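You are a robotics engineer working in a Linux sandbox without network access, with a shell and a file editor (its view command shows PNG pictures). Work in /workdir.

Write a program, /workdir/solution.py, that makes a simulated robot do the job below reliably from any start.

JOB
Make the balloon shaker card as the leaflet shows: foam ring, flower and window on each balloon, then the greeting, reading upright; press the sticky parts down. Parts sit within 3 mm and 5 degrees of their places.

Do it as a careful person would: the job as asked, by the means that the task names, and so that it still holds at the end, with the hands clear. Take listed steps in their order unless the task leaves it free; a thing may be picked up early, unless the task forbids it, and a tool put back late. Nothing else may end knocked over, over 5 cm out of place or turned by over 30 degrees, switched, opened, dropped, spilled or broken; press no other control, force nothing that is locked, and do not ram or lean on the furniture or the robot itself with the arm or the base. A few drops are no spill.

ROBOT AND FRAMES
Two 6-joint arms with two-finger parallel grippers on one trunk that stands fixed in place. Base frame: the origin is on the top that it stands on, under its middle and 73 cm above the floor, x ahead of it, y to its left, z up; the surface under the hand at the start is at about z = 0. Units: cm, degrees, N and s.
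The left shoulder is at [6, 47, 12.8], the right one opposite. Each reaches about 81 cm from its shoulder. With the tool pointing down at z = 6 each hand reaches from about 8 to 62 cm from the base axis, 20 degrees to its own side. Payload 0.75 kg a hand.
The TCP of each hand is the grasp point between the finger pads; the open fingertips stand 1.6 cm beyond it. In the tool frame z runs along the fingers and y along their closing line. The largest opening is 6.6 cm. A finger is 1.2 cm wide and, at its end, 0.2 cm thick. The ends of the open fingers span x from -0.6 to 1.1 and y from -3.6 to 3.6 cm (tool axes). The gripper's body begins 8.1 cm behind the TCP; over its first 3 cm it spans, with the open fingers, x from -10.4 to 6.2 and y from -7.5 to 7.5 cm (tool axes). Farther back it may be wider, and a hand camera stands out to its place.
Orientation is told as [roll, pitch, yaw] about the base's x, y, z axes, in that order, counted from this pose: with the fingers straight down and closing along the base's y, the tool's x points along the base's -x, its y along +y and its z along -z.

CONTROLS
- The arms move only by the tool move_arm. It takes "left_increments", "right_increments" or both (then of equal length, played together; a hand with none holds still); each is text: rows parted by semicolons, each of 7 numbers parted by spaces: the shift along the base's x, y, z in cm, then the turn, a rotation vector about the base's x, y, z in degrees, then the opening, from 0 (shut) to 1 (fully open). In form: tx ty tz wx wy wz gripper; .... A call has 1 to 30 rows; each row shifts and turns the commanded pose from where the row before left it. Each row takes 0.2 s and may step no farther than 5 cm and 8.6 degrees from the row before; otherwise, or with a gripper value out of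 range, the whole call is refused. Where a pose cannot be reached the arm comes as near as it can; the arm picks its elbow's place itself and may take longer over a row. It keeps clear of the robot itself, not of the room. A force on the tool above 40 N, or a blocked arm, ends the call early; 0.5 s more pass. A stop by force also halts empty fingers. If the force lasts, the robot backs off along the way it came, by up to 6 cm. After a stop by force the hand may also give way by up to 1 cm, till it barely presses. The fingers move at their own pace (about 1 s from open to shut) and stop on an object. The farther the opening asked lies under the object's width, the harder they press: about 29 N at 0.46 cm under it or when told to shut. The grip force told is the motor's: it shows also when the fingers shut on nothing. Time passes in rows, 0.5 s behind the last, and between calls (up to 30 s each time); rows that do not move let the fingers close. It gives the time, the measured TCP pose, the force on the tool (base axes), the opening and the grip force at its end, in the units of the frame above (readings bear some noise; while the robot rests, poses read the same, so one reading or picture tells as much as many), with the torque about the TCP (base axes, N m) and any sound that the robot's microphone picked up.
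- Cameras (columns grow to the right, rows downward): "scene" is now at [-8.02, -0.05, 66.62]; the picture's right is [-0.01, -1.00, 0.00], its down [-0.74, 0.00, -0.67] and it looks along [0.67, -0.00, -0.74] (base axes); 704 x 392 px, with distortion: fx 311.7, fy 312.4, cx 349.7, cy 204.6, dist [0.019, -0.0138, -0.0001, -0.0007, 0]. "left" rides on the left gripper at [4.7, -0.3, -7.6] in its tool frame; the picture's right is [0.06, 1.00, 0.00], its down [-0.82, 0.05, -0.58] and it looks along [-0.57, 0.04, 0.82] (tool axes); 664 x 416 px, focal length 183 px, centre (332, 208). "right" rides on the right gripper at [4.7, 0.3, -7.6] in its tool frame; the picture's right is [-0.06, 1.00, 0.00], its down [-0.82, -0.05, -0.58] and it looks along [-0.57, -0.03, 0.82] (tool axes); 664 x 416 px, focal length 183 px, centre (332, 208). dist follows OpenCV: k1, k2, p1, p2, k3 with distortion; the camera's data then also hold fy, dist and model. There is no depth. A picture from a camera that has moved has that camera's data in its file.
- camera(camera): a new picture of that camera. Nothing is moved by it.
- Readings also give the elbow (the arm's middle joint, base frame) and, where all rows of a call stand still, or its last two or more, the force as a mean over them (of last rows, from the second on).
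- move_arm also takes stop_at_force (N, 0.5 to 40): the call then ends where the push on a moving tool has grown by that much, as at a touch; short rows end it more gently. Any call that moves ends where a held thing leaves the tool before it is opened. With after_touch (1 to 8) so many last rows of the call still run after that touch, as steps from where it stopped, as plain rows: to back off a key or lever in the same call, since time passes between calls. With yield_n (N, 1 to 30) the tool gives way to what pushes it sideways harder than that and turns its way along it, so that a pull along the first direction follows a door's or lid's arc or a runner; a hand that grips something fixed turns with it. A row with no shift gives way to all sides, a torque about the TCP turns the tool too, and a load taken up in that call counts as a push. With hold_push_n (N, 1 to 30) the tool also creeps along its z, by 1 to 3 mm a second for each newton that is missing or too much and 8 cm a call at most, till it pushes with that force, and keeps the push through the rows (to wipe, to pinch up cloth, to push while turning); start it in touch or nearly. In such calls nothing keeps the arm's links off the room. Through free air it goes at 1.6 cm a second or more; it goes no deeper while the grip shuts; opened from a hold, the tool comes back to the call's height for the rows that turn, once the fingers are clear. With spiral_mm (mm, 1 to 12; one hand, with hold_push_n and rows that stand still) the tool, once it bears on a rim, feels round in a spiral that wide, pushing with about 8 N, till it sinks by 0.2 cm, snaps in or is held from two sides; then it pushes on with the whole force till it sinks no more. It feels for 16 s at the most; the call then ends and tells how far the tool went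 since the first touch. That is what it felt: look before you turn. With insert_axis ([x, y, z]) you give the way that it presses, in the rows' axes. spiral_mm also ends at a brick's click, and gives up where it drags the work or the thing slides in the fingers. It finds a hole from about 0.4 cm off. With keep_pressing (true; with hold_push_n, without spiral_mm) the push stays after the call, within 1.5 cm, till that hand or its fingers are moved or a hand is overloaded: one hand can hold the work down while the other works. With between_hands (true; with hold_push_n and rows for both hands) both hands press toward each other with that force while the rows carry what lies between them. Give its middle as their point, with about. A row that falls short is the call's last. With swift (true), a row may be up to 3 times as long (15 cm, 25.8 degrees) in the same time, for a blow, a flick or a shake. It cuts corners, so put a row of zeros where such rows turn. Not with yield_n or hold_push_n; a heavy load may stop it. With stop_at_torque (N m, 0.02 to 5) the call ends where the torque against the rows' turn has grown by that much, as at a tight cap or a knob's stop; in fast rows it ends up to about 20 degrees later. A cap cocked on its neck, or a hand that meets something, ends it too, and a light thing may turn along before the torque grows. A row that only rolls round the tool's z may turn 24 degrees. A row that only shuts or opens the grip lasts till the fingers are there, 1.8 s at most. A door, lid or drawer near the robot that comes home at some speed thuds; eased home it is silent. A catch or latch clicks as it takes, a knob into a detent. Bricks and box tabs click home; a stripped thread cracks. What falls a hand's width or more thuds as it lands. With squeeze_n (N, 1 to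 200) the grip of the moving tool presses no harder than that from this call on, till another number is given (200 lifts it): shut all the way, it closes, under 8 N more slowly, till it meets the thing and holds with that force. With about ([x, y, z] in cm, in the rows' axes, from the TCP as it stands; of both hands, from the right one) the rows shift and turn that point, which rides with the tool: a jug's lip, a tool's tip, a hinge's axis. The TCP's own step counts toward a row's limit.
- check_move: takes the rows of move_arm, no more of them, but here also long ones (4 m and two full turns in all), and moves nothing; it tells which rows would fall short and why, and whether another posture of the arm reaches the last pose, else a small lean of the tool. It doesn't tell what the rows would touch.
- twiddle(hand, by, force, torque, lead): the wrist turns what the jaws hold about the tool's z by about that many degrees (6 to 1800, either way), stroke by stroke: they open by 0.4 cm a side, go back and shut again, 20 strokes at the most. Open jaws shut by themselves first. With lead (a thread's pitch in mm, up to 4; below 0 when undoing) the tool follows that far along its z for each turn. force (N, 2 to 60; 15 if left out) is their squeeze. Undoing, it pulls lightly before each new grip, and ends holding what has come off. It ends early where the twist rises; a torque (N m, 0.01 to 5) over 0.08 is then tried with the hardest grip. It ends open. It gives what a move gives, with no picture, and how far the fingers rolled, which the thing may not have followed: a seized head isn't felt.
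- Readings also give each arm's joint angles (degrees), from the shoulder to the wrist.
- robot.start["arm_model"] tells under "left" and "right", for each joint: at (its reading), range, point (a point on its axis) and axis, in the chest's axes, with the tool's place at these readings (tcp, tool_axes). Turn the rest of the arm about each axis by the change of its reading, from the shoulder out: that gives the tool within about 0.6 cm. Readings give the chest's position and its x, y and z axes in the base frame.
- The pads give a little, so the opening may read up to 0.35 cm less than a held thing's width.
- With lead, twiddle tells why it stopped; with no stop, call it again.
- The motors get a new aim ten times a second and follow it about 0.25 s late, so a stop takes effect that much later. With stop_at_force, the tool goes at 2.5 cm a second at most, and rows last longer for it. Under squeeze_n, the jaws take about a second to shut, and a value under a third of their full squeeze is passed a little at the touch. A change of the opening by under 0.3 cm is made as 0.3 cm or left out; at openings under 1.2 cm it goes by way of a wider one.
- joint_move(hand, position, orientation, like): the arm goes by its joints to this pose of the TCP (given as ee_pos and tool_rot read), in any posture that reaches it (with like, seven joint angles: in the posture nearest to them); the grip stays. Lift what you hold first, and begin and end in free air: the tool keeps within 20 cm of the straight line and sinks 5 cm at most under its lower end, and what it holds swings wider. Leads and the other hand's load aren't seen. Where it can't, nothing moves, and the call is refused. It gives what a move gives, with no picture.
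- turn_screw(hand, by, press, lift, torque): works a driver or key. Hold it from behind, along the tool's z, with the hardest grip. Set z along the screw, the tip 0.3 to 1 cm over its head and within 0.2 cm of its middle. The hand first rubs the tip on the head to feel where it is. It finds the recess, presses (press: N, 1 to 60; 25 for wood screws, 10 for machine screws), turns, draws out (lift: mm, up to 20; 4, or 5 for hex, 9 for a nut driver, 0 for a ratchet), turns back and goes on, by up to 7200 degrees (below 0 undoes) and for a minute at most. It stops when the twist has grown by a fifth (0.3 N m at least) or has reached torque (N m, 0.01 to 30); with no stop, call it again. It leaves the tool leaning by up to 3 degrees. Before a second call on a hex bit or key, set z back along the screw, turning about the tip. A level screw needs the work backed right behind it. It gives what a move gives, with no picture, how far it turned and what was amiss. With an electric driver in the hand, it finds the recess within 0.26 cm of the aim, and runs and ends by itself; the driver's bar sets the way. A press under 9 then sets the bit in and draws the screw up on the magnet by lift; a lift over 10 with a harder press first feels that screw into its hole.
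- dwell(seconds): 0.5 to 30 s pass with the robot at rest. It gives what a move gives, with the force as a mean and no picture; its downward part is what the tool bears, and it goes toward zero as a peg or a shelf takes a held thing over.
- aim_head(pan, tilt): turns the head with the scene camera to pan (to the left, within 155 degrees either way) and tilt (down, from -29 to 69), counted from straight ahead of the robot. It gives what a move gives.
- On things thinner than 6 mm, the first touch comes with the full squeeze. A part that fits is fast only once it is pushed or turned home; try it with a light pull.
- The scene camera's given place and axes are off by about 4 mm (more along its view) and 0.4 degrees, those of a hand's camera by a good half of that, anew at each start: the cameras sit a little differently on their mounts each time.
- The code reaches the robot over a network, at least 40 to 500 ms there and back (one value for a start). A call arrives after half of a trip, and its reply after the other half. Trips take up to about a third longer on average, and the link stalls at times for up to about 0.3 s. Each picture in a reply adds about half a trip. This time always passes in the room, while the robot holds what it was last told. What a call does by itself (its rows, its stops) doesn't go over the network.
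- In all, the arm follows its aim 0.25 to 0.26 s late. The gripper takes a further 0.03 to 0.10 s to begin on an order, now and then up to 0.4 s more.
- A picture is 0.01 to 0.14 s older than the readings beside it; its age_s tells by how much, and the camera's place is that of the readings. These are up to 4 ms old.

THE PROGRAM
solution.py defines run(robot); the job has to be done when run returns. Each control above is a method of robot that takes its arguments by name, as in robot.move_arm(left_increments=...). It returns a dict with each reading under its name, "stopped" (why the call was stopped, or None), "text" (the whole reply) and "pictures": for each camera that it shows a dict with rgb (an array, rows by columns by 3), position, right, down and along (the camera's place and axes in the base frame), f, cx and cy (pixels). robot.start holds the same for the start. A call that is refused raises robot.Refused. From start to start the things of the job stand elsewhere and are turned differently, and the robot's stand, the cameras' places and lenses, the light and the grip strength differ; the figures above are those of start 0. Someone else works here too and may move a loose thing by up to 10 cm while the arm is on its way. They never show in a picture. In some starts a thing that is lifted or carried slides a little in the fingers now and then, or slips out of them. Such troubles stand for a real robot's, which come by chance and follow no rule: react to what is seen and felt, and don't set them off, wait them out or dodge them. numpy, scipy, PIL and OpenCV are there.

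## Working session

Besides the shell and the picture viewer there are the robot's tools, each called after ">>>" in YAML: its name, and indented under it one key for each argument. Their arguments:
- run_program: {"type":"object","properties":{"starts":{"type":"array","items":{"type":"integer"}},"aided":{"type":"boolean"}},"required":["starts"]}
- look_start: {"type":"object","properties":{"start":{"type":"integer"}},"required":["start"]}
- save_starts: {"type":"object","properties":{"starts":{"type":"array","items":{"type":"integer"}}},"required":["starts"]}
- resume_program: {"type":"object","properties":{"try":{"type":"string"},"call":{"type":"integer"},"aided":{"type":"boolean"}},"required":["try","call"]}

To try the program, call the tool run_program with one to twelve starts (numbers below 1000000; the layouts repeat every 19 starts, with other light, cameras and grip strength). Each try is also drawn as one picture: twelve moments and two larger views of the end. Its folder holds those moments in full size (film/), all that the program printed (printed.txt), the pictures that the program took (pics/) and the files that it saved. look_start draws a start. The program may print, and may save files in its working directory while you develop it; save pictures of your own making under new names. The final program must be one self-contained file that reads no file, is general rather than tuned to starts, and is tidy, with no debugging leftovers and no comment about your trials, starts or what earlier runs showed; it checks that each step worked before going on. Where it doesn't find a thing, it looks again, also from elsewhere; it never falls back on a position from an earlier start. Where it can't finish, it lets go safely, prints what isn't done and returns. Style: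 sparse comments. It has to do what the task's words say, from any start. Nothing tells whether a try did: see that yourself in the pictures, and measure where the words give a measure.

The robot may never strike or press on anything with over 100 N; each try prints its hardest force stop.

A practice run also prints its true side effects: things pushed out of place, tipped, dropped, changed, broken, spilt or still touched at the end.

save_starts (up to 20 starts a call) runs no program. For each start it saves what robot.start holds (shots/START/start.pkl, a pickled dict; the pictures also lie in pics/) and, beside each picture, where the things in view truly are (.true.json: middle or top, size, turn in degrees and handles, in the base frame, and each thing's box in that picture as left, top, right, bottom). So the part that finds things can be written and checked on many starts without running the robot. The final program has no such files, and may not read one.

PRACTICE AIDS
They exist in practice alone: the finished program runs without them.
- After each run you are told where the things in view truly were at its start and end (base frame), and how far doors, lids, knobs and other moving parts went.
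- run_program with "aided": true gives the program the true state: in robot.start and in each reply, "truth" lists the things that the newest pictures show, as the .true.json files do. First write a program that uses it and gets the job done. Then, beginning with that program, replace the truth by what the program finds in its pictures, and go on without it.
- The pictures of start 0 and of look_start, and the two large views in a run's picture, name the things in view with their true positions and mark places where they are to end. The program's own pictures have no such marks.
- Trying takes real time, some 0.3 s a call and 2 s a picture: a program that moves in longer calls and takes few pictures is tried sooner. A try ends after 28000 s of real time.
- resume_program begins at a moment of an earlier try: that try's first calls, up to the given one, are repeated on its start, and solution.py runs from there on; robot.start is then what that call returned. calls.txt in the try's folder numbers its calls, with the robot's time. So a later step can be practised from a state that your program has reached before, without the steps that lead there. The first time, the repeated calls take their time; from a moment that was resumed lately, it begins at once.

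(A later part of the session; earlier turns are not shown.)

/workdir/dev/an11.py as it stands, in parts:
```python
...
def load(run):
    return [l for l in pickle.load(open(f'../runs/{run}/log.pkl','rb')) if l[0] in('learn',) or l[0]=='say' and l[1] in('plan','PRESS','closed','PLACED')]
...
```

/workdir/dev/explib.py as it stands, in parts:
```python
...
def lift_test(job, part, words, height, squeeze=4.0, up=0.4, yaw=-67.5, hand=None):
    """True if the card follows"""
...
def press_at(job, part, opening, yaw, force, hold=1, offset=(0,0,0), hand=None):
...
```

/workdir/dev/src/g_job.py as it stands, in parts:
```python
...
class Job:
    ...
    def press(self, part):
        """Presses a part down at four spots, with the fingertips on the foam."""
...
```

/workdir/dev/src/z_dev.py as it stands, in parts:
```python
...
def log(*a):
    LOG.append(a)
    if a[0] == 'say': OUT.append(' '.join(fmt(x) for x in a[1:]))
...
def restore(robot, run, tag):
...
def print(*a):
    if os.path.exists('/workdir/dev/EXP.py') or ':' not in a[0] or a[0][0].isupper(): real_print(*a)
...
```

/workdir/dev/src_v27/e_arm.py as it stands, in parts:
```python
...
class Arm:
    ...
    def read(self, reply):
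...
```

>>> resume_program:
  try: "036_start212"
  call: 46
  aided: true

```text
start 212: the program ran to its end; ended at 451 s after 153 calls; force stops 0; side effects: none; picture: runs/040_start212/film.png
truly, at the start (base frame, cm): large sticky foam ring middle [33.5, 5.5, 2.9], turned -90.0 degrees; gold flower charm middle [25.5, 21.0, 2.8], turned -90.0 degrees; pink balloon window middle [33.5, -33.0, 2.7], turned -90.0 degrees; medium sticky foam ring middle [25.5, -24.5, 2.9], turned -90.0 degrees; purple flower charm middle [33.5, -40.0, 2.8], turned -90.0 degrees; teal balloon window middle [33.5, 14.0, 2.7], turned -90.0 degrees; small sticky foam ring middle [25.5, 13.0, 2.9], turned -90.0 degrees; red flower charm middle [33.5, 21.0, 2.8], turned -90.0 degrees; orange balloon window middle [33.5, -24.5, 2.7], turned -90.0 degrees; blue greeting strip middle [25.5, -35.7, 2.8], turned -90.0 degrees; yellow t-shirt middle [33.5, 41.6, 2.8], its own corners (two of the hem, then the upper outer ends) [[39.8, 39.8, 0.2], [36.9, 48.5, 0.2], [33.9, 51.2, 0.1], [37.9, 33.4, 0.1]], the middle of its top edge [23.5, 43.7, 0.2], 21% lying open; printed balloon card middle [29.2, -9.5, 1.8], turned -90.0 degrees; shaker card board middle [32.0, -9.5, 1.4], turned -90.0 degrees; die sandwich leaflet middle [60.8, 78.6, 13.3], turned -90.0 degrees
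truly, at the end (base frame, cm): large sticky foam ring middle [33.5, 5.5, 2.9], turned -90.0 degrees; gold flower charm middle [25.5, 21.0, 2.8], turned -90.0 degrees; pink balloon window middle [33.5, -33.0, 2.7], turned -90.0 degrees; medium sticky foam ring middle [25.5, -24.5, 2.9], turned -90.0 degrees; purple flower charm middle [33.5, -40.0, 2.8], turned -90.0 degrees; teal balloon window middle [33.5, 14.0, 2.7], turned -90.0 degrees; small sticky foam ring middle [25.5, 13.0, 2.9], turned -90.0 degrees; red flower charm middle [33.5, 21.0, 2.8], turned -90.0 degrees; blue greeting strip middle [25.1, -9.7, 2.0], turned -89.0 degrees; printed balloon card middle [29.4, -9.4, 1.9], turned -90.0 degrees; shaker card board middle [32.0, -9.5, 1.4], turned -90.0 degrees; yellow t-shirt middle [33.5, 41.6, 2.8], its own corners (two of the hem, then the upper outer ends) [[39.8, 39.8, 0.2], [36.9, 48.5, 0.2], [33.9, 51.2, 0.1], [37.9, 33.4, 0.1]], the middle of its top edge [23.5, 43.7, 0.2], 21% lying open; shaker card leaflet middle [59.2, -4.3, 13.3], turned -93.0 degrees
pressed greeting open 6.2 (0, 0, 0) force 2 hold 8 [0.58 2.72 3.78]
   lifted w 1.78 [('blue g', [24.8, -9.5, 2.3], 0), ('printe', [29.2, -9.5, 1.8], 0)]
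pressed greeting open 6.2 (0, 0, 0) force 14 hold 1 [ 0.9   2.87 20.32]
   lifted w 1.78 [('blue g', [24.9, -9.5, 2.5], 1), ('printe', [29.2, -9.5, 1.8], 0)]
pressed greeting open 6.2 (0, 0, 0) force 14 hold 2 [ 1.96  4.88 21.05]
   lifted w 1.78 [('blue g', [24.9, -9.6, 2.3], 0), ('printe', [29.2, -9.5, 1.8], 0)]
pressed greeting open 6.2 (0, 0, 0) force 14 hold 3 [ 4.27  8.72 23.37]
   lifted w 1.78 [('blue g', [24.8, -9.6, 2.4], 0), ('printe', [29.2, -9.5, 1.8], 0)]
pressed greeting open 6.2 (0, 0, 0) force 14 hold 5 [ 2.54  6.52 22.5 ]
   lifted w 1.78 [('blue g', [24.9, -9.6, 2.3], 0), ('printe', [29.2, -9.5, 1.8], 0)]
pressed greeting open 6.2 (0, 0, 0) force 14 hold 8 [ 4.11  8.54 22.79]
   lifted w 1.78 [('blue g', [25.0, -9.6, 2.5], 1), ('printe', [29.3, -9.4, 2.3], 1)]
```

```bash
cd /workdir/dev; cat > EXP.py <<'E'
exec(open('/workdir/dev/explib.py').read())
Q = open('/workdir/dev/QUEUE.txt').read().strip().split('\n'); open('/workdir/dev/QUEUE.txt', 'w').write('\n'.join(Q[1:]))
job = restore(robot, '036_start212', 'press greeting 46')
P = {p.name: p for p in job.board.parts}
g = P['greeting']; W = ('greeting', 'printed')
for presses in eval(Q[0]):
    for opening, force, hold in presses:
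        press_at(job, g, opening, 0, force, hold)
    if lift_test(job, g, W, 0.06, yaw=90): break
E
cat > QUEUE.txt <<'E'
[[(6.2, 21, 3.5)], [(6.2, 21, 5)], [(6.2, 21, 7)]]
[[(6.2, 5, 8)], [(6.2, 5, 16)], [(6.2, 5, 30)]]
[[(6.2, 14, 4)] * 2, [(6.2, 14, 4)] * 3]
E
```

```text
(no output)
```

>>> resume_program:
  try: "036_start212"
  call: 46
  aided: true

```text
start 212: the program ran to its end; ended at 263 s after 73 calls; force stops 0; side effects: none; picture: runs/041_start212/film.png
truly, at the start (base frame, cm): large sticky foam ring middle [33.5, 5.5, 2.9], turned -90.0 degrees; gold flower charm middle [25.5, 21.0, 2.8], turned -90.0 degrees; pink balloon window middle [33.5, -33.0, 2.7], turned -90.0 degrees; medium sticky foam ring middle [25.5, -24.5, 2.9], turned -90.0 degrees; purple flower charm middle [33.5, -40.0, 2.8], turned -90.0 degrees; teal balloon window middle [33.5, 14.0, 2.7], turned -90.0 degrees; small sticky foam ring middle [25.5, 13.0, 2.9], turned -90.0 degrees; red flower charm middle [33.5, 21.0, 2.8], turned -90.0 degrees; orange balloon window middle [33.5, -24.5, 2.7], turned -90.0 degrees; blue greeting strip middle [25.5, -35.7, 2.8], turned -90.0 degrees; yellow t-shirt middle [33.5, 41.6, 2.8], its own corners (two of the hem, then the upper outer ends) [[39.8, 39.8, 0.2], [36.9, 48.5, 0.2], [33.9, 51.2, 0.1], [37.9, 33.4, 0.1]], the middle of its top edge [23.5, 43.7, 0.2], 21% lying open; printed balloon card middle [29.2, -9.5, 1.8], turned -90.0 degrees; shaker card board middle [32.0, -9.5, 1.4], turned -90.0 degrees; die sandwich leaflet middle [60.8, 78.6, 13.3], turned -90.0 degrees
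truly, at the end (base frame, cm): large sticky foam ring middle [33.5, 5.5, 2.9], turned -90.0 degrees; gold flower charm middle [25.5, 21.0, 2.8], turned -90.0 degrees; pink balloon window middle [33.5, -33.0, 2.7], turned -90.0 degrees; medium sticky foam ring middle [25.5, -24.5, 2.9], turned -90.0 degrees; purple flower charm middle [33.5, -40.0, 2.8], turned -90.0 degrees; teal balloon window middle [33.5, 14.0, 2.7], turned -90.0 degrees; small sticky foam ring middle [25.5, 13.0, 2.9], turned -90.0 degrees; red flower charm middle [33.5, 21.0, 2.8], turned -90.0 degrees; blue greeting strip middle [24.9, -9.4, 2.0], turned -90.0 degrees; printed balloon card middle [29.2, -9.5, 1.8], turned -90.0 degrees; shaker card board middle [32.0, -9.5, 1.4], turned -90.0 degrees; yellow t-shirt middle [33.5, 41.6, 2.8], its own corners (two of the hem, then the upper outer ends) [[39.8, 39.8, 0.2], [36.9, 48.5, 0.2], [33.9, 51.2, 0.1], [37.9, 33.4, 0.1]], the middle of its top edge [23.5, 43.7, 0.2], 21% lying open; shaker card leaflet middle [59.2, -4.3, 13.3], turned -93.0 degrees
pressed greeting open 6.2 (0, 0, 0) force 21 hold 3.5 [ 6.08 11.83 31.59]
   lifted w 1.78 [('blue g', [25.0, -9.3, 2.6], 1), ('printe', [29.2, -9.5, 1.8], 0)]
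pressed greeting open 6.2 (0, 0, 0) force 21 hold 5 [ 3.22  7.62 27.96]
   lifted w 1.78 [('blue g', [24.9, -9.3, 2.5], 1), ('printe', [29.2, -9.5, 1.8], 0)]
pressed greeting open 6.2 (0, 0, 0) force 21 hold 7 [ 3.04  8.9  28.75]
   lifted w 1.78 [('blue g', [25.0, -9.4, 2.3], 1), ('printe', [29.2, -9.5, 1.8], 0)]
```

>>> resume_program:
  try: "036_start212"
  call: 46
  aided: true

```text
start 212: the program ran to its end; ended at 152 s after 26 calls; force stops 0; side effects: none; picture: runs/042_start212/film.png
truly, at the start (base frame, cm): large sticky foam ring middle [33.5, 5.5, 2.9], turned -90.0 degrees; gold flower charm middle [25.5, 21.0, 2.8], turned -90.0 degrees; pink balloon window middle [33.5, -33.0, 2.7], turned -90.0 degrees; medium sticky foam ring middle [25.5, -24.5, 2.9], turned -90.0 degrees; purple flower charm middle [33.5, -40.0, 2.8], turned -90.0 degrees; teal balloon window middle [33.5, 14.0, 2.7], turned -90.0 degrees; small sticky foam ring middle [25.5, 13.0, 2.9], turned -90.0 degrees; red flower charm middle [33.5, 21.0, 2.8], turned -90.0 degrees; orange balloon window middle [33.5, -24.5, 2.7], turned -90.0 degrees; blue greeting strip middle [25.5, -35.7, 2.8], turned -90.0 degrees; yellow t-shirt middle [33.5, 41.6, 2.8], its own corners (two of the hem, then the upper outer ends) [[39.8, 39.8, 0.2], [36.9, 48.5, 0.2], [33.9, 51.2, 0.1], [37.9, 33.4, 0.1]], the middle of its top edge [23.5, 43.7, 0.2], 21% lying open; printed balloon card middle [29.2, -9.5, 1.8], turned -90.0 degrees; shaker card board middle [32.0, -9.5, 1.4], turned -90.0 degrees; die sandwich leaflet middle [60.8, 78.6, 13.3], turned -90.0 degrees
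truly, at the end (base frame, cm): large sticky foam ring middle [33.5, 5.5, 2.9], turned -90.0 degrees; gold flower charm middle [25.5, 21.0, 2.8], turned -90.0 degrees; pink balloon window middle [33.5, -33.0, 2.7], turned -90.0 degrees; medium sticky foam ring middle [25.5, -24.5, 2.9], turned -90.0 degrees; purple flower charm middle [33.5, -40.0, 2.8], turned -90.0 degrees; teal balloon window middle [33.5, 14.0, 2.7], turned -90.0 degrees; small sticky foam ring middle [25.5, 13.0, 2.9], turned -90.0 degrees; red flower charm middle [33.5, 21.0, 2.8], turned -90.0 degrees; blue greeting strip middle [24.8, -9.6, 2.0], turned -90.0 degrees; printed balloon card middle [29.2, -9.5, 1.8], turned -90.0 degrees; shaker card board middle [32.0, -9.5, 1.4], turned -90.0 degrees; yellow t-shirt middle [33.5, 41.6, 2.8], its own corners (two of the hem, then the upper outer ends) [[39.8, 39.8, 0.2], [36.9, 48.5, 0.2], [33.9, 51.2, 0.1], [37.9, 33.4, 0.1]], the middle of its top edge [23.5, 43.7, 0.2], 21% lying open; shaker card leaflet middle [59.2, -4.3, 13.3], turned -93.0 degrees
pressed greeting open 6.2 (0, 0, 0) force 5 hold 8 [ 1.72  2.51 12.83]
   lifted w 1.78 [('blue g', [24.8, -9.5, 2.5], 1), ('printe', [29.2, -9.5, 2.3], 1)]
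```

>>> resume_program:
  try: "036_start212"
  call: 46
  aided: true

```text
start 212: the program ran to its end; ended at 169 s after 35 calls; force stops 0; side effects: none; picture: runs/043_start212/film.png
truly, at the start (base frame, cm): large sticky foam ring middle [33.5, 5.5, 2.9], turned -90.0 degrees; gold flower charm middle [25.5, 21.0, 2.8], turned -90.0 degrees; pink balloon window middle [33.5, -33.0, 2.7], turned -90.0 degrees; medium sticky foam ring middle [25.5, -24.5, 2.9], turned -90.0 degrees; purple flower charm middle [33.5, -40.0, 2.8], turned -90.0 degrees; teal balloon window middle [33.5, 14.0, 2.7], turned -90.0 degrees; small sticky foam ring middle [25.5, 13.0, 2.9], turned -90.0 degrees; red flower charm middle [33.5, 21.0, 2.8], turned -90.0 degrees; orange balloon window middle [33.5, -24.5, 2.7], turned -90.0 degrees; blue greeting strip middle [25.5, -35.7, 2.8], turned -90.0 degrees; yellow t-shirt middle [33.5, 41.6, 2.8], its own corners (two of the hem, then the upper outer ends) [[39.8, 39.8, 0.2], [36.9, 48.5, 0.2], [33.9, 51.2, 0.1], [37.9, 33.4, 0.1]], the middle of its top edge [23.5, 43.7, 0.2], 21% lying open; printed balloon card middle [29.2, -9.5, 1.8], turned -90.0 degrees; shaker card board middle [32.0, -9.5, 1.4], turned -90.0 degrees; die sandwich leaflet middle [60.8, 78.6, 13.3], turned -90.0 degrees
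truly, at the end (base frame, cm): large sticky foam ring middle [33.5, 5.5, 2.9], turned -90.0 degrees; gold flower charm middle [25.5, 21.0, 2.8], turned -90.0 degrees; pink balloon window middle [33.5, -33.0, 2.7], turned -90.0 degrees; medium sticky foam ring middle [25.5, -24.5, 2.9], turned -90.0 degrees; purple flower charm middle [33.5, -40.0, 2.8], turned -90.0 degrees; teal balloon window middle [33.5, 14.0, 2.7], turned -90.0 degrees; small sticky foam ring middle [25.5, 13.0, 2.9], turned -90.0 degrees; red flower charm middle [33.5, 21.0, 2.8], turned -90.0 degrees; blue greeting strip middle [24.8, -9.6, 2.0], turned -90.0 degrees; printed balloon card middle [29.2, -9.5, 1.8], turned -90.0 degrees; shaker card board middle [32.0, -9.5, 1.4], turned -90.0 degrees; yellow t-shirt middle [33.5, 41.6, 2.8], its own corners (two of the hem, then the upper outer ends) [[39.8, 39.8, 0.2], [36.9, 48.5, 0.2], [33.9, 51.2, 0.1], [37.9, 33.4, 0.1]], the middle of its top edge [23.5, 43.7, 0.2], 21% lying open; shaker card leaflet middle [59.2, -4.3, 13.3], turned -93.0 degrees
pressed greeting open 6.2 (0, 0, 0) force 14 hold 4 [ 4.31  7.85 23.73]
pressed greeting open 6.2 (0, 0, 0) force 14 hold 4 [ 2.58  5.39 22.42]
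   lifted w 1.78 [('blue g', [24.8, -9.5, 2.3], 0), ('printe', [29.2, -9.5, 2.1], 0)]
```

```bash
cd /workdir/dev; cat > QUEUE.txt <<'E'
[[(6.2, 5, 1)]]
[[(6.2, 5, 3)]]
[[(6.2, 14, 2)]]
[[(6.2, 14, 5)]]
[[(6.2, 21, 9)]]
E
cat > t13.py <<'E'
import pickle,numpy as np,sys
np.set_printoptions(precision=2,suppress=True,linewidth=200)
for run in sys.argv[1:]:
    L=pickle.load(open(f'../runs/{run}_start212/log.pkl','rb'));w=None;last=None;prev=None
    for l in L:
        if l[0]=='say' and 'settle' in l[1]: last=l[2]
        if l[0]=='move':
            r=l[3];s=l[1]
            if w and w>2.3 and abs(r[s+'_gripper_width']-1.78)<0.05: print(run,r['clock'],'miss',last[:2],'moved',np.array(r[s+'_ee_pos'])-prev[s+'_ee_pos'],'F',prev[s+'_wrist_force'],r.get(s+'_mean force'), r['text'][:0])
            w=r[s+'_gripper_width'];prev=r
            if 'ound' in r['text']: print(r['text'])
E
python3 t13.py 036 037 038 039 040 041 042 043
```

```text
036 23.9 miss [0.02 0.  ] moved [ 0.   -0.03  0.01] F [0.5, 2.5, 1.7] [-0.25, 0.28, 0.07] 
036 75.7 miss [0.01 0.04] moved [-0.05 -0.05  0.02] F [-1.3, -3.7, -1.2] [0.14, 0.59, -0.22] 
036 164.6 miss [-0.06 -0.01] moved [-0.08  0.    0.  ] F [-0.4, -1.7, -2.9] [1.92, 4.85, -0.26] 
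037 137.9 miss [0.1  0.01] moved [0.09 0.   0.02] F [-1.9, -2.6, -1.3] [-0.1, 0.21, -0.66] 
037 202.0 miss [-0.   -0.02] moved [0.01 0.03 0.01] F [-1.0, -1.7, -0.1] [1.32, 2.2, -0.41] 
038 151.2 miss [ 0.08 -0.05] moved [ 0.08 -0.03  0.05] F [0.7, 1.7, -1.3] [-0.21, -2.01, -0.12] 
038 177.7 miss [-0.05  0.02] moved [-0.11 -0.03  0.  ] F [1.2, 2.4, -2.4] [1.27, 3.41, -0.9] 
039 140.9 miss [ 0.03 -0.01] moved [0.03 0.04 0.06] F [-2.0, -2.5, -2.2] [-2.46, -4.78, -0.73] 
040 142.3 miss [ 0.02 -0.03] moved [-0.02  0.01  0.01] F [-1.4, -3.0, -2.8] [-0.55, -0.53, 0.21] 
040 197.1 miss [-0.06 -0.01] moved [-0.05  0.03  0.01] F [0.0, 2.2, -1.7] [1.31, 2.8, -0.56] 
040 253.4 miss [ 0.04 -0.01] moved [ 0.01 -0.01  0.  ] F [0.8, 0.7, -1.0] [0.06, 1.44, -0.6] 
040 313.8 miss [0.   0.03] moved [0.06 0.04 0.  ] F [0.6, 3.3, -0.2] [1.48, 3.33, -0.04] 
040 371.1 miss [-0.08 -0.06] moved [-0.07  0.06  0.01] F [-0.9, -1.5, -1.8] [1.45, 4.41, 0.59] 
040 441.0 miss [-0.05 -0.02] moved [-0.04  0.03  0.  ] F [0.6, 1.8, -1.7] [2.56, 4.86, -0.37] 
041 136.1 miss [-0.05 -0.05] moved [0.02 0.02 0.03] F [-2.6, -2.9, -3.1] [-0.9, -0.94, -0.7] 
041 195.8 miss [ 0.03 -0.02] moved [ 0.   -0.03  0.02] F [-1.1, -2.1, -3.0] [1.12, 1.58, -0.51] 
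041 252.5 miss [0.04 0.02] moved [0.04 0.01 0.01] F [-0.9, 0.0, -1.7] [0.56, 1.71, -0.46] 
042 142.2 miss [-0.02 -0.01] moved [ 0.03 -0.03  0.01] F [-1.6, -3.9, -2.5] [1.17, 3.38, -0.77] 
043 158.7 miss [-0.01  0.08] moved [ 0.08  0.05 -0.02] F [1.4, 3.9, 0.0] [2.95, 6.47, 0.78] 
```

>>> resume_program:
  try: "036_start212"
  call: 46
  aided: true

```text
start 212: the program ran to its end; ended at 145 s after 25 calls; force stops 0; side effects: none; picture: runs/044_start212/film.png
truly, at the start (base frame, cm): large sticky foam ring middle [33.5, 5.5, 2.9], turned -90.0 degrees; gold flower charm middle [25.5, 21.0, 2.8], turned -90.0 degrees; pink balloon window middle [33.5, -33.0, 2.7], turned -90.0 degrees; medium sticky foam ring middle [25.5, -24.5, 2.9], turned -90.0 degrees; purple flower charm middle [33.5, -40.0, 2.8], turned -90.0 degrees; teal balloon window middle [33.5, 14.0, 2.7], turned -90.0 degrees; small sticky foam ring middle [25.5, 13.0, 2.9], turned -90.0 degrees; red flower charm middle [33.5, 21.0, 2.8], turned -90.0 degrees; orange balloon window middle [33.5, -24.5, 2.7], turned -90.0 degrees; blue greeting strip middle [25.5, -35.7, 2.8], turned -90.0 degrees; yellow t-shirt middle [33.5, 41.6, 2.8], its own corners (two of the hem, then the upper outer ends) [[39.8, 39.8, 0.2], [36.9, 48.5, 0.2], [33.9, 51.2, 0.1], [37.9, 33.4, 0.1]], the middle of its top edge [23.5, 43.7, 0.2], 21% lying open; printed balloon card middle [29.2, -9.5, 1.8], turned -90.0 degrees; shaker card board middle [32.0, -9.5, 1.4], turned -90.0 degrees; die sandwich leaflet middle [60.8, 78.6, 13.3], turned -90.0 degrees
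truly, at the end (base frame, cm): large sticky foam ring middle [33.5, 5.5, 2.9], turned -90.0 degrees; gold flower charm middle [25.5, 21.0, 2.8], turned -90.0 degrees; pink balloon window middle [33.5, -33.0, 2.7], turned -90.0 degrees; medium sticky foam ring middle [25.5, -24.5, 2.9], turned -90.0 degrees; purple flower charm middle [33.5, -40.0, 2.8], turned -90.0 degrees; teal balloon window middle [33.5, 14.0, 2.7], turned -90.0 degrees; small sticky foam ring middle [25.5, 13.0, 2.9], turned -90.0 degrees; red flower charm middle [33.5, 21.0, 2.8], turned -90.0 degrees; blue greeting strip middle [24.8, -9.6, 2.0], turned -90.0 degrees; printed balloon card middle [29.2, -9.5, 1.8], turned -90.0 degrees; shaker card board middle [32.0, -9.5, 1.4], turned -90.0 degrees; yellow t-shirt middle [33.5, 41.6, 2.8], its own corners (two of the hem, then the upper outer ends) [[39.8, 39.8, 0.2], [36.9, 48.5, 0.2], [33.9, 51.2, 0.1], [37.9, 33.4, 0.1]], the middle of its top edge [23.5, 43.7, 0.2], 21% lying open; shaker card leaflet middle [59.2, -4.3, 13.3], turned -93.0 degrees
pressed greeting open 6.2 (0, 0, 0) force 5 hold 1 [ 3.43  6.79 14.43]
   lifted w 1.78 [('blue g', [24.8, -9.5, 2.3], 0), ('printe', [29.2, -9.5, 1.8], 0)]
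```

>>> resume_program:
  try: "036_start212"
  call: 46
  aided: true

```text
start 212: the program ran to its end; ended at 150 s after 27 calls; force stops 0; side effects: none; picture: runs/045_start212/film.png
truly, at the start (base frame, cm): large sticky foam ring middle [33.5, 5.5, 2.9], turned -90.0 degrees; gold flower charm middle [25.5, 21.0, 2.8], turned -90.0 degrees; pink balloon window middle [33.5, -33.0, 2.7], turned -90.0 degrees; medium sticky foam ring middle [25.5, -24.5, 2.9], turned -90.0 degrees; purple flower charm middle [33.5, -40.0, 2.8], turned -90.0 degrees; teal balloon window middle [33.5, 14.0, 2.7], turned -90.0 degrees; small sticky foam ring middle [25.5, 13.0, 2.9], turned -90.0 degrees; red flower charm middle [33.5, 21.0, 2.8], turned -90.0 degrees; orange balloon window middle [33.5, -24.5, 2.7], turned -90.0 degrees; blue greeting strip middle [25.5, -35.7, 2.8], turned -90.0 degrees; yellow t-shirt middle [33.5, 41.6, 2.8], its own corners (two of the hem, then the upper outer ends) [[39.8, 39.8, 0.2], [36.9, 48.5, 0.2], [33.9, 51.2, 0.1], [37.9, 33.4, 0.1]], the middle of its top edge [23.5, 43.7, 0.2], 21% lying open; printed balloon card middle [29.2, -9.5, 1.8], turned -90.0 degrees; shaker card board middle [32.0, -9.5, 1.4], turned -90.0 degrees; die sandwich leaflet middle [60.8, 78.6, 13.3], turned -90.0 degrees
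truly, at the end (base frame, cm): large sticky foam ring middle [33.5, 5.5, 2.9], turned -90.0 degrees; gold flower charm middle [25.5, 21.0, 2.8], turned -90.0 degrees; pink balloon window middle [33.5, -33.0, 2.7], turned -90.0 degrees; medium sticky foam ring middle [25.5, -24.5, 2.9], turned -90.0 degrees; purple flower charm middle [33.5, -40.0, 2.8], turned -90.0 degrees; teal balloon window middle [33.5, 14.0, 2.7], turned -90.0 degrees; small sticky foam ring middle [25.5, 13.0, 2.9], turned -90.0 degrees; red flower charm middle [33.5, 21.0, 2.8], turned -90.0 degrees; blue greeting strip middle [24.8, -9.5, 2.0], turned -90.0 degrees; printed balloon card middle [29.2, -9.5, 1.8], turned -90.0 degrees; shaker card board middle [32.0, -9.5, 1.4], turned -90.0 degrees; yellow t-shirt middle [33.5, 41.6, 2.8], its own corners (two of the hem, then the upper outer ends) [[39.8, 39.8, 0.2], [36.9, 48.5, 0.2], [33.9, 51.2, 0.1], [37.9, 33.4, 0.1]], the middle of its top edge [23.5, 43.7, 0.2], 21% lying open; shaker card leaflet middle [59.2, -4.3, 13.3], turned -93.0 degrees
pressed greeting open 6.2 (0, 0, 0) force 5 hold 3 [ 0.31 -0.51 11.29]
   lifted w 1.78 [('blue g', [24.8, -9.5, 2.3], 0), ('printe', [29.2, -9.4, 2.1], 0)]
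```

>>> resume_program:
  try: "036_start212"
  call: 46
  aided: true

```text
start 212: the program ran to its end; ended at 149 s after 27 calls; force stops 0; side effects: none; picture: runs/046_start212/film.png
truly, at the start (base frame, cm): large sticky foam ring middle [33.5, 5.5, 2.9], turned -90.0 degrees; gold flower charm middle [25.5, 21.0, 2.8], turned -90.0 degrees; pink balloon window middle [33.5, -33.0, 2.7], turned -90.0 degrees; medium sticky foam ring middle [25.5, -24.5, 2.9], turned -90.0 degrees; purple flower charm middle [33.5, -40.0, 2.8], turned -90.0 degrees; teal balloon window middle [33.5, 14.0, 2.7], turned -90.0 degrees; small sticky foam ring middle [25.5, 13.0, 2.9], turned -90.0 degrees; red flower charm middle [33.5, 21.0, 2.8], turned -90.0 degrees; orange balloon window middle [33.5, -24.5, 2.7], turned -90.0 degrees; blue greeting strip middle [25.5, -35.7, 2.8], turned -90.0 degrees; yellow t-shirt middle [33.5, 41.6, 2.8], its own corners (two of the hem, then the upper outer ends) [[39.8, 39.8, 0.2], [36.9, 48.5, 0.2], [33.9, 51.2, 0.1], [37.9, 33.4, 0.1]], the middle of its top edge [23.5, 43.7, 0.2], 21% lying open; printed balloon card middle [29.2, -9.5, 1.8], turned -90.0 degrees; shaker card board middle [32.0, -9.5, 1.4], turned -90.0 degrees; die sandwich leaflet middle [60.8, 78.6, 13.3], turned -90.0 degrees
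truly, at the end (base frame, cm): large sticky foam ring middle [33.5, 5.5, 2.9], turned -90.0 degrees; gold flower charm middle [25.5, 21.0, 2.8], turned -90.0 degrees; pink balloon window middle [33.5, -33.0, 2.7], turned -90.0 degrees; medium sticky foam ring middle [25.5, -24.5, 2.9], turned -90.0 degrees; purple flower charm middle [33.5, -40.0, 2.8], turned -90.0 degrees; teal balloon window middle [33.5, 14.0, 2.7], turned -90.0 degrees; small sticky foam ring middle [25.5, 13.0, 2.9], turned -90.0 degrees; red flower charm middle [33.5, 21.0, 2.8], turned -90.0 degrees; blue greeting strip middle [24.8, -9.6, 2.0], turned -90.0 degrees; printed balloon card middle [29.2, -9.5, 1.8], turned -90.0 degrees; shaker card board middle [32.0, -9.5, 1.4], turned -90.0 degrees; yellow t-shirt middle [33.5, 41.6, 2.8], its own corners (two of the hem, then the upper outer ends) [[39.8, 39.8, 0.2], [36.9, 48.5, 0.2], [33.9, 51.2, 0.1], [37.9, 33.4, 0.1]], the middle of its top edge [23.5, 43.7, 0.2], 21% lying open; shaker card leaflet middle [59.2, -4.3, 13.3], turned -93.0 degrees
pressed greeting open 6.2 (0, 0, 0) force 14 hold 2 [ 0.69  1.49 19.73]
   lifted w 1.78 [('blue g', [24.8, -9.6, 2.3], 0), ('printe', [29.2, -9.5, 1.8], 0)]
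```

>>> resume_program:
  try: "036_start212"
  call: 46
  aided: true

```text
start 212: the program ran to its end; ended at 145 s after 24 calls; force stops 0; side effects: none; picture: runs/047_start212/film.png
truly, at the start (base frame, cm): large sticky foam ring middle [33.5, 5.5, 2.9], turned -90.0 degrees; gold flower charm middle [25.5, 21.0, 2.8], turned -90.0 degrees; pink balloon window middle [33.5, -33.0, 2.7], turned -90.0 degrees; medium sticky foam ring middle [25.5, -24.5, 2.9], turned -90.0 degrees; purple flower charm middle [33.5, -40.0, 2.8], turned -90.0 degrees; teal balloon window middle [33.5, 14.0, 2.7], turned -90.0 degrees; small sticky foam ring middle [25.5, 13.0, 2.9], turned -90.0 degrees; red flower charm middle [33.5, 21.0, 2.8], turned -90.0 degrees; orange balloon window middle [33.5, -24.5, 2.7], turned -90.0 degrees; blue greeting strip middle [25.5, -35.7, 2.8], turned -90.0 degrees; yellow t-shirt middle [33.5, 41.6, 2.8], its own corners (two of the hem, then the upper outer ends) [[39.8, 39.8, 0.2], [36.9, 48.5, 0.2], [33.9, 51.2, 0.1], [37.9, 33.4, 0.1]], the middle of its top edge [23.5, 43.7, 0.2], 21% lying open; printed balloon card middle [29.2, -9.5, 1.8], turned -90.0 degrees; shaker card board middle [32.0, -9.5, 1.4], turned -90.0 degrees; die sandwich leaflet middle [60.8, 78.6, 13.3], turned -90.0 degrees
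truly, at the end (base frame, cm): large sticky foam ring middle [33.5, 5.5, 2.9], turned -90.0 degrees; gold flower charm middle [25.5, 21.0, 2.8], turned -90.0 degrees; pink balloon window middle [33.5, -33.0, 2.7], turned -90.0 degrees; medium sticky foam ring middle [25.5, -24.5, 2.9], turned -90.0 degrees; purple flower charm middle [33.5, -40.0, 2.8], turned -90.0 degrees; teal balloon window middle [33.5, 14.0, 2.7], turned -90.0 degrees; small sticky foam ring middle [25.5, 13.0, 2.9], turned -90.0 degrees; red flower charm middle [33.5, 21.0, 2.8], turned -90.0 degrees; blue greeting strip middle [24.8, -9.5, 2.0], turned -90.0 degrees; printed balloon card middle [29.2, -9.5, 1.8], turned -90.0 degrees; shaker card board middle [32.0, -9.5, 1.4], turned -90.0 degrees; yellow t-shirt middle [33.5, 41.6, 2.8], its own corners (two of the hem, then the upper outer ends) [[39.8, 39.8, 0.2], [36.9, 48.5, 0.2], [33.9, 51.2, 0.1], [37.9, 33.4, 0.1]], the middle of its top edge [23.5, 43.7, 0.2], 21% lying open; shaker card leaflet middle [59.2, -4.3, 13.3], turned -93.0 degrees
pressed greeting open 6.2 (0, 0, 0) force 14 hold 5 [ 3.58  7.01 21.43]
   lifted w 1.78 [('blue g', [24.8, -9.4, 2.4], 1), ('printe', [29.2, -9.5, 1.8], 0)]
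```

>>> resume_program:
  try: "036_start212"
  call: 46
  aided: true

```text
start 212: the program ran to its end; ended at 156 s after 27 calls; force stops 0; side effects: none; picture: runs/048_start212/film.png
truly, at the start (base frame, cm): large sticky foam ring middle [33.5, 5.5, 2.9], turned -90.0 degrees; gold flower charm middle [25.5, 21.0, 2.8], turned -90.0 degrees; pink balloon window middle [33.5, -33.0, 2.7], turned -90.0 degrees; medium sticky foam ring middle [25.5, -24.5, 2.9], turned -90.0 degrees; purple flower charm middle [33.5, -40.0, 2.8], turned -90.0 degrees; teal balloon window middle [33.5, 14.0, 2.7], turned -90.0 degrees; small sticky foam ring middle [25.5, 13.0, 2.9], turned -90.0 degrees; red flower charm middle [33.5, 21.0, 2.8], turned -90.0 degrees; orange balloon window middle [33.5, -24.5, 2.7], turned -90.0 degrees; blue greeting strip middle [25.5, -35.7, 2.8], turned -90.0 degrees; yellow t-shirt middle [33.5, 41.6, 2.8], its own corners (two of the hem, then the upper outer ends) [[39.8, 39.8, 0.2], [36.9, 48.5, 0.2], [33.9, 51.2, 0.1], [37.9, 33.4, 0.1]], the middle of its top edge [23.5, 43.7, 0.2], 21% lying open; printed balloon card middle [29.2, -9.5, 1.8], turned -90.0 degrees; shaker card board middle [32.0, -9.5, 1.4], turned -90.0 degrees; die sandwich leaflet middle [60.8, 78.6, 13.3], turned -90.0 degrees
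truly, at the end (base frame, cm): large sticky foam ring middle [33.5, 5.5, 2.9], turned -90.0 degrees; gold flower charm middle [25.5, 21.0, 2.8], turned -90.0 degrees; pink balloon window middle [33.5, -33.0, 2.7], turned -90.0 degrees; medium sticky foam ring middle [25.5, -24.5, 2.9], turned -90.0 degrees; purple flower charm middle [33.5, -40.0, 2.8], turned -90.0 degrees; teal balloon window middle [33.5, 14.0, 2.7], turned -90.0 degrees; small sticky foam ring middle [25.5, 13.0, 2.9], turned -90.0 degrees; red flower charm middle [33.5, 21.0, 2.8], turned -90.0 degrees; blue greeting strip middle [24.8, -9.6, 2.0], turned -90.0 degrees; printed balloon card middle [29.2, -9.5, 1.8], turned -90.0 degrees; shaker card board middle [32.0, -9.5, 1.4], turned -90.0 degrees; yellow t-shirt middle [33.5, 41.6, 2.8], its own corners (two of the hem, then the upper outer ends) [[39.8, 39.8, 0.2], [36.9, 48.5, 0.2], [33.9, 51.2, 0.1], [37.9, 33.4, 0.1]], the middle of its top edge [23.5, 43.7, 0.2], 21% lying open; shaker card leaflet middle [59.2, -4.3, 13.3], turned -93.0 degrees
pressed greeting open 6.2 (0, 0, 0) force 21 hold 9 [ 4.22 10.16 31.39]
   lifted w 1.78 [('blue g', [24.9, -9.5, 2.4], 1), ('printe', [29.3, -9.4, 2.2], 1)]
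```

```bash
cd /workdir/dev; cat > t13.py <<'E'
import pickle,numpy as np,sys
np.set_printoptions(precision=2,suppress=True,linewidth=200)
for run in sys.argv[1:]:
    L=pickle.load(open(f'../runs/{run}_start212/log.pkl','rb'));w=None;prev=None;pr=[];g=None
    for l in L:
        if l[0]=='move':
            r=l[3];s=l[1]
            if r[s+'_wrist_force'][2]>3.5 and r.get(s+'_mean force'): pr.append([r['clock'],r[s+'_wrist_force'][2],r[s+'_ee_pos'][2],None])
            elif pr and pr[-1][3] is None: pr[-1][3]=r['clock']
            if w and w>2.3 and abs(r[s+'_gripper_width']-1.78)<0.05: g=r['clock']
            w=r[s+'_gripper_width'];prev=r
        if l[0]=='pre' and g and l[6]:
            c=[t for t in l[6] if 'printed' in t['name']][0]
            print(run,'YES' if c['centre'][2]>1.85 else 'no ','grip',g,'look',prev['clock'],[(f'start {g-p[0]+2.5:.1f} end {g-p[3]:.1f} F {p[1]} z {p[2]}') for p in pr]);g=None;pr=[]
E
python3 t13.py 036 037 038 039 040 041 042 043 044 045 046 047 048
```

```text
036 no  grip 23.9 look 27.4 []
036 no  grip 75.7 look 75.7 []
036 no  grip 164.6 look 164.6 ['start 53.1 end 49.2 F 23.5 z 3.75', 'start 27.6 end 23.7 F 20.6 z 3.7']
037 YES grip 137.9 look 140.4 ['start 32.4 end 22.6 F 17.3 z 3.71']
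037 YES grip 202.0 look 204.4 ['start 33.1 end 20.2 F 30.9 z 3.69']
038 no  grip 151.2 look 153.7 ['start 44.9 end 41.0 F 24.3 z 3.73', 'start 27.2 end 23.2 F 24.3 z 3.73']
038 no  grip 177.7 look 180.1 []
039 YES grip 140.9 look 145.8 ['start 33.0 end 21.4 F 19.5 z 3.72']
040 no  grip 142.3 look 144.8 []
040 no  grip 197.1 look 199.5 ['start 24.3 end 20.3 F 20.6 z 3.67']
040 no  grip 253.4 look 258.4 ['start 28.3 end 22.7 F 21.2 z 3.74']
040 no  grip 313.8 look 316.2 ['start 29.5 end 22.8 F 23.4 z 3.72']
040 no  grip 371.1 look 373.7 ['start 29.1 end 20.5 F 23.4 z 3.71']
040 YES grip 441.0 look 443.5 ['start 36.7 end 25.1 F 22.9 z 3.75']
041 no  grip 136.1 look 141.2 ['start 28.2 end 21.1 F 32.3 z 3.71']
041 no  grip 195.8 look 198.3 ['start 31.2 end 22.6 F 27.4 z 3.71']
041 no  grip 252.5 look 255.0 ['start 31.0 end 20.3 F 25.4 z 3.71']
042 YES grip 142.2 look 144.7 ['start 36.7 end 25.1 F 13.1 z 3.74']
043 YES grip 158.7 look 161.2 ['start 53.2 end 45.6 F 23.8 z 3.73', 'start 30.7 end 23.1 F 21.8 z 3.71']
044 no  grip 135.1 look 137.6 ['start 29.6 end 25.6 F 15.6 z 3.76']
045 YES grip 137.7 look 142.6 ['start 32.2 end 25.6 F 11.3 z 3.75']
046 no  grip 136.4 look 141.5 ['start 28.4 end 22.8 F 19.5 z 3.73']
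047 no  grip 135.1 look 137.6 ['start 29.6 end 21.0 F 22.8 z 3.73']
048 YES grip 143.3 look 148.2 ['start 35.3 end 22.7 F 31.3 z 3.75']
```

```bash
cd /workdir/dev; cat > EXP.py <<'E'
exec(open('/workdir/dev/explib.py').read())
Q = open('/workdir/dev/QUEUE.txt').read().strip().split('\n'); open('/workdir/dev/QUEUE.txt', 'w').write('\n'.join(Q[1:]))
job = restore(robot, '036_start212', 'press greeting 46')
P = {p.name: p for p in job.board.parts}
g = P['greeting']; W = ('greeting', 'printed')
print(Q[0]); exec(Q[0])
lift_test(job, g, W, 0.06, yaw=90)
E
cat > QUEUE.txt <<'E'
job.press(g); robot.dwell(seconds=30); robot.dwell(seconds=10)
press_at(job, g, 6.2, 0, 14, 1); robot.dwell(seconds=30)
[robot.dwell(seconds=30) for _ in range(4)]
E
```

```text
(no output)
```

>>> resume_program:
  try: "036_start212"
  call: 46
  aided: true

```text
start 212: the program ran to its end; ended at 205 s after 36 calls; force stops 0; side effects: none; picture: runs/049_start212/film.png
truly, at the start (base frame, cm): large sticky foam ring middle [33.5, 5.5, 2.9], turned -90.0 degrees; gold flower charm middle [25.5, 21.0, 2.8], turned -90.0 degrees; pink balloon window middle [33.5, -33.0, 2.7], turned -90.0 degrees; medium sticky foam ring middle [25.5, -24.5, 2.9], turned -90.0 degrees; purple flower charm middle [33.5, -40.0, 2.8], turned -90.0 degrees; teal balloon window middle [33.5, 14.0, 2.7], turned -90.0 degrees; small sticky foam ring middle [25.5, 13.0, 2.9], turned -90.0 degrees; red flower charm middle [33.5, 21.0, 2.8], turned -90.0 degrees; orange balloon window middle [33.5, -24.5, 2.7], turned -90.0 degrees; blue greeting strip middle [25.5, -35.7, 2.8], turned -90.0 degrees; yellow t-shirt middle [33.5, 41.6, 2.8], its own corners (two of the hem, then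 the upper outer ends) [[39.8, 39.8, 0.2], [36.9, 48.5, 0.2], [33.9, 51.2, 0.1], [37.9, 33.4, 0.1]], the middle of its top edge [23.5, 43.7, 0.2], 21% lying open; printed balloon card middle [29.2, -9.5, 1.8], turned -90.0 degrees; shaker card board middle [32.0, -9.5, 1.4], turned -90.0 degrees; die sandwich leaflet middle [60.8, 78.6, 13.3], turned -90.0 degrees
truly, at the end (base frame, cm): large sticky foam ring middle [33.5, 5.5, 2.9], turned -90.0 degrees; gold flower charm middle [25.5, 21.0, 2.8], turned -90.0 degrees; pink balloon window middle [33.5, -33.0, 2.7], turned -90.0 degrees; medium sticky foam ring middle [25.5, -24.5, 2.9], turned -90.0 degrees; purple flower charm middle [33.5, -40.0, 2.8], turned -90.0 degrees; teal balloon window middle [33.5, 14.0, 2.7], turned -90.0 degrees; small sticky foam ring middle [25.5, 13.0, 2.9], turned -90.0 degrees; red flower charm middle [33.5, 21.0, 2.8], turned -90.0 degrees; blue greeting strip middle [24.8, -9.6, 2.0], turned -90.0 degrees; printed balloon card middle [29.2, -9.5, 1.8], turned -90.0 degrees; shaker card board middle [32.0, -9.5, 1.4], turned -90.0 degrees; yellow t-shirt middle [33.5, 41.6, 2.8], its own corners (two of the hem, then the upper outer ends) [[39.8, 39.8, 0.2], [36.9, 48.5, 0.2], [33.9, 51.2, 0.1], [37.9, 33.4, 0.1]], the middle of its top edge [23.5, 43.7, 0.2], 21% lying open; shaker card leaflet middle [59.2, -4.3, 13.3], turned -93.0 degrees
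job.press(g); robot.dwell(seconds=30); robot.dwell(seconds=10)
   lifted w 1.78 [('blue g', [24.8, -9.5, 2.3], 1), ('printe', [29.2, -9.5, 1.8], 0)]
```

>>> resume_program:
  try: "036_start212"
  call: 46
  aided: true

```text
start 212: the program ran to its end; ended at 175 s after 26 calls; force stops 0; side effects: none; picture: runs/050_start212/film.png
truly, at the start (base frame, cm): large sticky foam ring middle [33.5, 5.5, 2.9], turned -90.0 degrees; gold flower charm middle [25.5, 21.0, 2.8], turned -90.0 degrees; pink balloon window middle [33.5, -33.0, 2.7], turned -90.0 degrees; medium sticky foam ring middle [25.5, -24.5, 2.9], turned -90.0 degrees; purple flower charm middle [33.5, -40.0, 2.8], turned -90.0 degrees; teal balloon window middle [33.5, 14.0, 2.7], turned -90.0 degrees; small sticky foam ring middle [25.5, 13.0, 2.9], turned -90.0 degrees; red flower charm middle [33.5, 21.0, 2.8], turned -90.0 degrees; orange balloon window middle [33.5, -24.5, 2.7], turned -90.0 degrees; blue greeting strip middle [25.5, -35.7, 2.8], turned -90.0 degrees; yellow t-shirt middle [33.5, 41.6, 2.8], its own corners (two of the hem, then the upper outer ends) [[39.8, 39.8, 0.2], [36.9, 48.5, 0.2], [33.9, 51.2, 0.1], [37.9, 33.4, 0.1]], the middle of its top edge [23.5, 43.7, 0.2], 21% lying open; printed balloon card middle [29.2, -9.5, 1.8], turned -90.0 degrees; shaker card board middle [32.0, -9.5, 1.4], turned -90.0 degrees; die sandwich leaflet middle [60.8, 78.6, 13.3], turned -90.0 degrees
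truly, at the end (base frame, cm): large sticky foam ring middle [33.5, 5.5, 2.9], turned -90.0 degrees; gold flower charm middle [25.5, 21.0, 2.8], turned -90.0 degrees; pink balloon window middle [33.5, -33.0, 2.7], turned -90.0 degrees; medium sticky foam ring middle [25.5, -24.5, 2.9], turned -90.0 degrees; purple flower charm middle [33.5, -40.0, 2.8], turned -90.0 degrees; teal balloon window middle [33.5, 14.0, 2.7], turned -90.0 degrees; small sticky foam ring middle [25.5, 13.0, 2.9], turned -90.0 degrees; red flower charm middle [33.5, 21.0, 2.8], turned -90.0 degrees; blue greeting strip middle [24.8, -9.5, 2.1], turned -90.0 degrees; printed balloon card middle [29.2, -9.4, 1.9], turned -90.0 degrees; shaker card board middle [32.0, -9.5, 1.4], turned -90.0 degrees; yellow t-shirt middle [33.5, 41.6, 2.8], its own corners (two of the hem, then the upper outer ends) [[39.8, 39.8, 0.2], [36.9, 48.5, 0.2], [33.9, 51.2, 0.1], [37.9, 33.4, 0.1]], the middle of its top edge [23.5, 43.7, 0.2], 21% lying open; shaker card leaflet middle [59.2, -4.3, 13.3], turned -93.0 degrees
press_at(job, g, 6.2, 0, 14, 1); robot.dwell(seconds=30)
pressed greeting open 6.2 (0, 0, 0) force 14 hold 1 [ 4.4   8.13 23.46]
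   lifted w 1.78 [('blue g', [24.8, -9.5, 2.3], 0), ('printe', [29.2, -9.5, 2.1], 0)]
```

>>> resume_program:
  try: "036_start212"
  call: 46
  aided: true

```text
start 212: the program ran to its end; ended at 234 s after 17 calls; force stops 0; side effects: none; picture: runs/051_start212/film.png
truly, at the start (base frame, cm): large sticky foam ring middle [33.5, 5.5, 2.9], turned -90.0 degrees; gold flower charm middle [25.5, 21.0, 2.8], turned -90.0 degrees; pink balloon window middle [33.5, -33.0, 2.7], turned -90.0 degrees; medium sticky foam ring middle [25.5, -24.5, 2.9], turned -90.0 degrees; purple flower charm middle [33.5, -40.0, 2.8], turned -90.0 degrees; teal balloon window middle [33.5, 14.0, 2.7], turned -90.0 degrees; small sticky foam ring middle [25.5, 13.0, 2.9], turned -90.0 degrees; red flower charm middle [33.5, 21.0, 2.8], turned -90.0 degrees; orange balloon window middle [33.5, -24.5, 2.7], turned -90.0 degrees; blue greeting strip middle [25.5, -35.7, 2.8], turned -90.0 degrees; yellow t-shirt middle [33.5, 41.6, 2.8], its own corners (two of the hem, then the upper outer ends) [[39.8, 39.8, 0.2], [36.9, 48.5, 0.2], [33.9, 51.2, 0.1], [37.9, 33.4, 0.1]], the middle of its top edge [23.5, 43.7, 0.2], 21% lying open; printed balloon card middle [29.2, -9.5, 1.8], turned -90.0 degrees; shaker card board middle [32.0, -9.5, 1.4], turned -90.0 degrees; die sandwich leaflet middle [60.8, 78.6, 13.3], turned -90.0 degrees
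truly, at the end (base frame, cm): large sticky foam ring middle [33.5, 5.5, 2.9], turned -90.0 degrees; gold flower charm middle [25.5, 21.0, 2.8], turned -90.0 degrees; pink balloon window middle [33.5, -33.0, 2.7], turned -90.0 degrees; medium sticky foam ring middle [25.5, -24.5, 2.9], turned -90.0 degrees; purple flower charm middle [33.5, -40.0, 2.8], turned -90.0 degrees; teal balloon window middle [33.5, 14.0, 2.7], turned -90.0 degrees; small sticky foam ring middle [25.5, 13.0, 2.9], turned -90.0 degrees; red flower charm middle [33.5, 21.0, 2.8], turned -90.0 degrees; blue greeting strip middle [24.8, -9.5, 2.0], turned -90.0 degrees; printed balloon card middle [29.2, -9.5, 1.8], turned -90.0 degrees; shaker card board middle [32.0, -9.5, 1.4], turned -90.0 degrees; yellow t-shirt middle [33.5, 41.6, 2.8], its own corners (two of the hem, then the upper outer ends) [[39.8, 39.8, 0.2], [36.9, 48.5, 0.2], [33.9, 51.2, 0.1], [37.9, 33.4, 0.1]], the middle of its top edge [23.5, 43.7, 0.2], 21% lying open; shaker card leaflet middle [59.2, -4.3, 13.3], turned -93.0 degrees
[robot.dwell(seconds=30) for _ in range(4)]
   lifted w 1.78 [('blue g', [24.9, -9.4, 2.3], 1), ('printe', [29.2, -9.5, 1.8], 0)]
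```

```bash
cd /workdir/dev; cat > QUEUE.txt <<'E'
press_at(job, g, 2.0, 0, 14, 1); robot.dwell(seconds=30); robot.dwell(seconds=10)
press_at(job, g, 6.2, 0, 14, 1); press_at(job, g, 6.2, 0, 14, 1); robot.dwell(seconds=30); robot.dwell(seconds=10)
press_at(job, g, 6.2, 0, 14, 1); robot.dwell(seconds=30); robot.dwell(seconds=10); press_at(job, g, 2.0, 0, 14, 1)
E
cat ../runs/049_start212/say.txt ../runs/050_start212/say.txt
```

```text
== press greeting 46
  settle [ 0.23  0.38  0.    0.11 -0.36  0.21] 1.34
  settle [ 0.01  0.01  0.   -0.83  0.31  0.01] 1.41
  settle [ 0.05  0.01 -0.   -0.85  0.21  0.01] 0.40
  settle [ 0.   -0.06 -0.   -0.94  0.26 -0.09] 0.03
PRESS greeting 22.62
  settle [-0.09 -0.05  0.    0.09  0.03 -0.24] 1.59
  settle [-0.07 -0.06  0.   -0.04  0.04 -0.05] 0.39
  settle [-0.02 -0.03 -0.   -0.12 -0.02 -0.16] 0.04
PRESS greeting 24.93
  settle [-0.21 -0.01  0.   -0.04  0.    0.17] 0.96
  settle [ 0.13  0.08  0.    0.19 -0.61 -0.14] 0.99
  settle [ 0.13  0.06  0.    0.21 -0.72 -0.17] 0.35
  settle [ 0.03 -0.01  0.    0.03 -0.53 -0.16] 0.37
  settle [-0.02 -0.05 -0.   -0.02 -0.32  0.03] 0.03
  settle [ 0.17  0.28  0.    0.13 -0.29 -0.16] 1.35
  settle [ 0.03 -0.05  0.   -0.63  0.09  0.24] 1.38
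  settle [ 0.01 -0.01  0.   -0.64  0.14  0.14] 0.47
  settle [ 0.01  0.06 -0.   -0.42  0.12  0.04] 0.07
  settle [-0.07 -0.13  0.    0.1   0.15  0.55] 1.12
  settle [ 0.03 -0.15  0.   -0.1  -0.01  0.42] 0.38
  settle [ 0.09  0.07  0.    0.51 -0.12  0.1 ] 0.40
  settle [ 0.07  0.09  0.    0.54 -0.03 -0.01] 0.10
  settle [-0.01  0.07  0.    0.52  0.03 -0.02] -0.05
```

>>> resume_program:
  try: "036_start212"
  call: 46
  aided: true

```text
start 212: the program ran to its end; ended at 188 s after 28 calls; force stops 0; side effects: none; picture: runs/052_start212/film.png
truly, at the start (base frame, cm): large sticky foam ring middle [33.5, 5.5, 2.9], turned -90.0 degrees; gold flower charm middle [25.5, 21.0, 2.8], turned -90.0 degrees; pink balloon window middle [33.5, -33.0, 2.7], turned -90.0 degrees; medium sticky foam ring middle [25.5, -24.5, 2.9], turned -90.0 degrees; purple flower charm middle [33.5, -40.0, 2.8], turned -90.0 degrees; teal balloon window middle [33.5, 14.0, 2.7], turned -90.0 degrees; small sticky foam ring middle [25.5, 13.0, 2.9], turned -90.0 degrees; red flower charm middle [33.5, 21.0, 2.8], turned -90.0 degrees; orange balloon window middle [33.5, -24.5, 2.7], turned -90.0 degrees; blue greeting strip middle [25.5, -35.7, 2.8], turned -90.0 degrees; yellow t-shirt middle [33.5, 41.6, 2.8], its own corners (two of the hem, then the upper outer ends) [[39.8, 39.8, 0.2], [36.9, 48.5, 0.2], [33.9, 51.2, 0.1], [37.9, 33.4, 0.1]], the middle of its top edge [23.5, 43.7, 0.2], 21% lying open; printed balloon card middle [29.2, -9.5, 1.8], turned -90.0 degrees; shaker card board middle [32.0, -9.5, 1.4], turned -90.0 degrees; die sandwich leaflet middle [60.8, 78.6, 13.3], turned -90.0 degrees
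truly, at the end (base frame, cm): large sticky foam ring middle [33.5, 5.5, 2.9], turned -90.0 degrees; gold flower charm middle [25.5, 21.0, 2.8], turned -90.0 degrees; pink balloon window middle [33.5, -33.0, 2.7], turned -90.0 degrees; medium sticky foam ring middle [25.5, -24.5, 2.9], turned -90.0 degrees; purple flower charm middle [33.5, -40.0, 2.8], turned -90.0 degrees; teal balloon window middle [33.5, 14.0, 2.7], turned -90.0 degrees; small sticky foam ring middle [25.5, 13.0, 2.9], turned -90.0 degrees; red flower charm middle [33.5, 21.0, 2.8], turned -90.0 degrees; blue greeting strip middle [24.8, -9.5, 2.1], turned -90.0 degrees; printed balloon card middle [29.2, -9.4, 1.9], turned -90.0 degrees; shaker card board middle [32.0, -9.5, 1.4], turned -90.0 degrees; yellow t-shirt middle [33.5, 41.6, 2.8], its own corners (two of the hem, then the upper outer ends) [[39.8, 39.8, 0.2], [36.9, 48.5, 0.2], [33.9, 51.2, 0.1], [37.9, 33.4, 0.1]], the middle of its top edge [23.5, 43.7, 0.2], 21% lying open; shaker card leaflet middle [59.2, -4.3, 13.3], turned -93.0 degrees
press_at(job, g, 2.0, 0, 14, 1); robot.dwell(seconds=30); robot.dwell(seconds=10)
pressed greeting open 2.0 (0, 0, 0) force 14 hold 1 [ 4.06  7.41 22.82]
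   lifted w 1.78 [('blue g', [24.8, -9.5, 2.3], 0), ('printe', [29.2, -9.4, 2.1], 0)]
```

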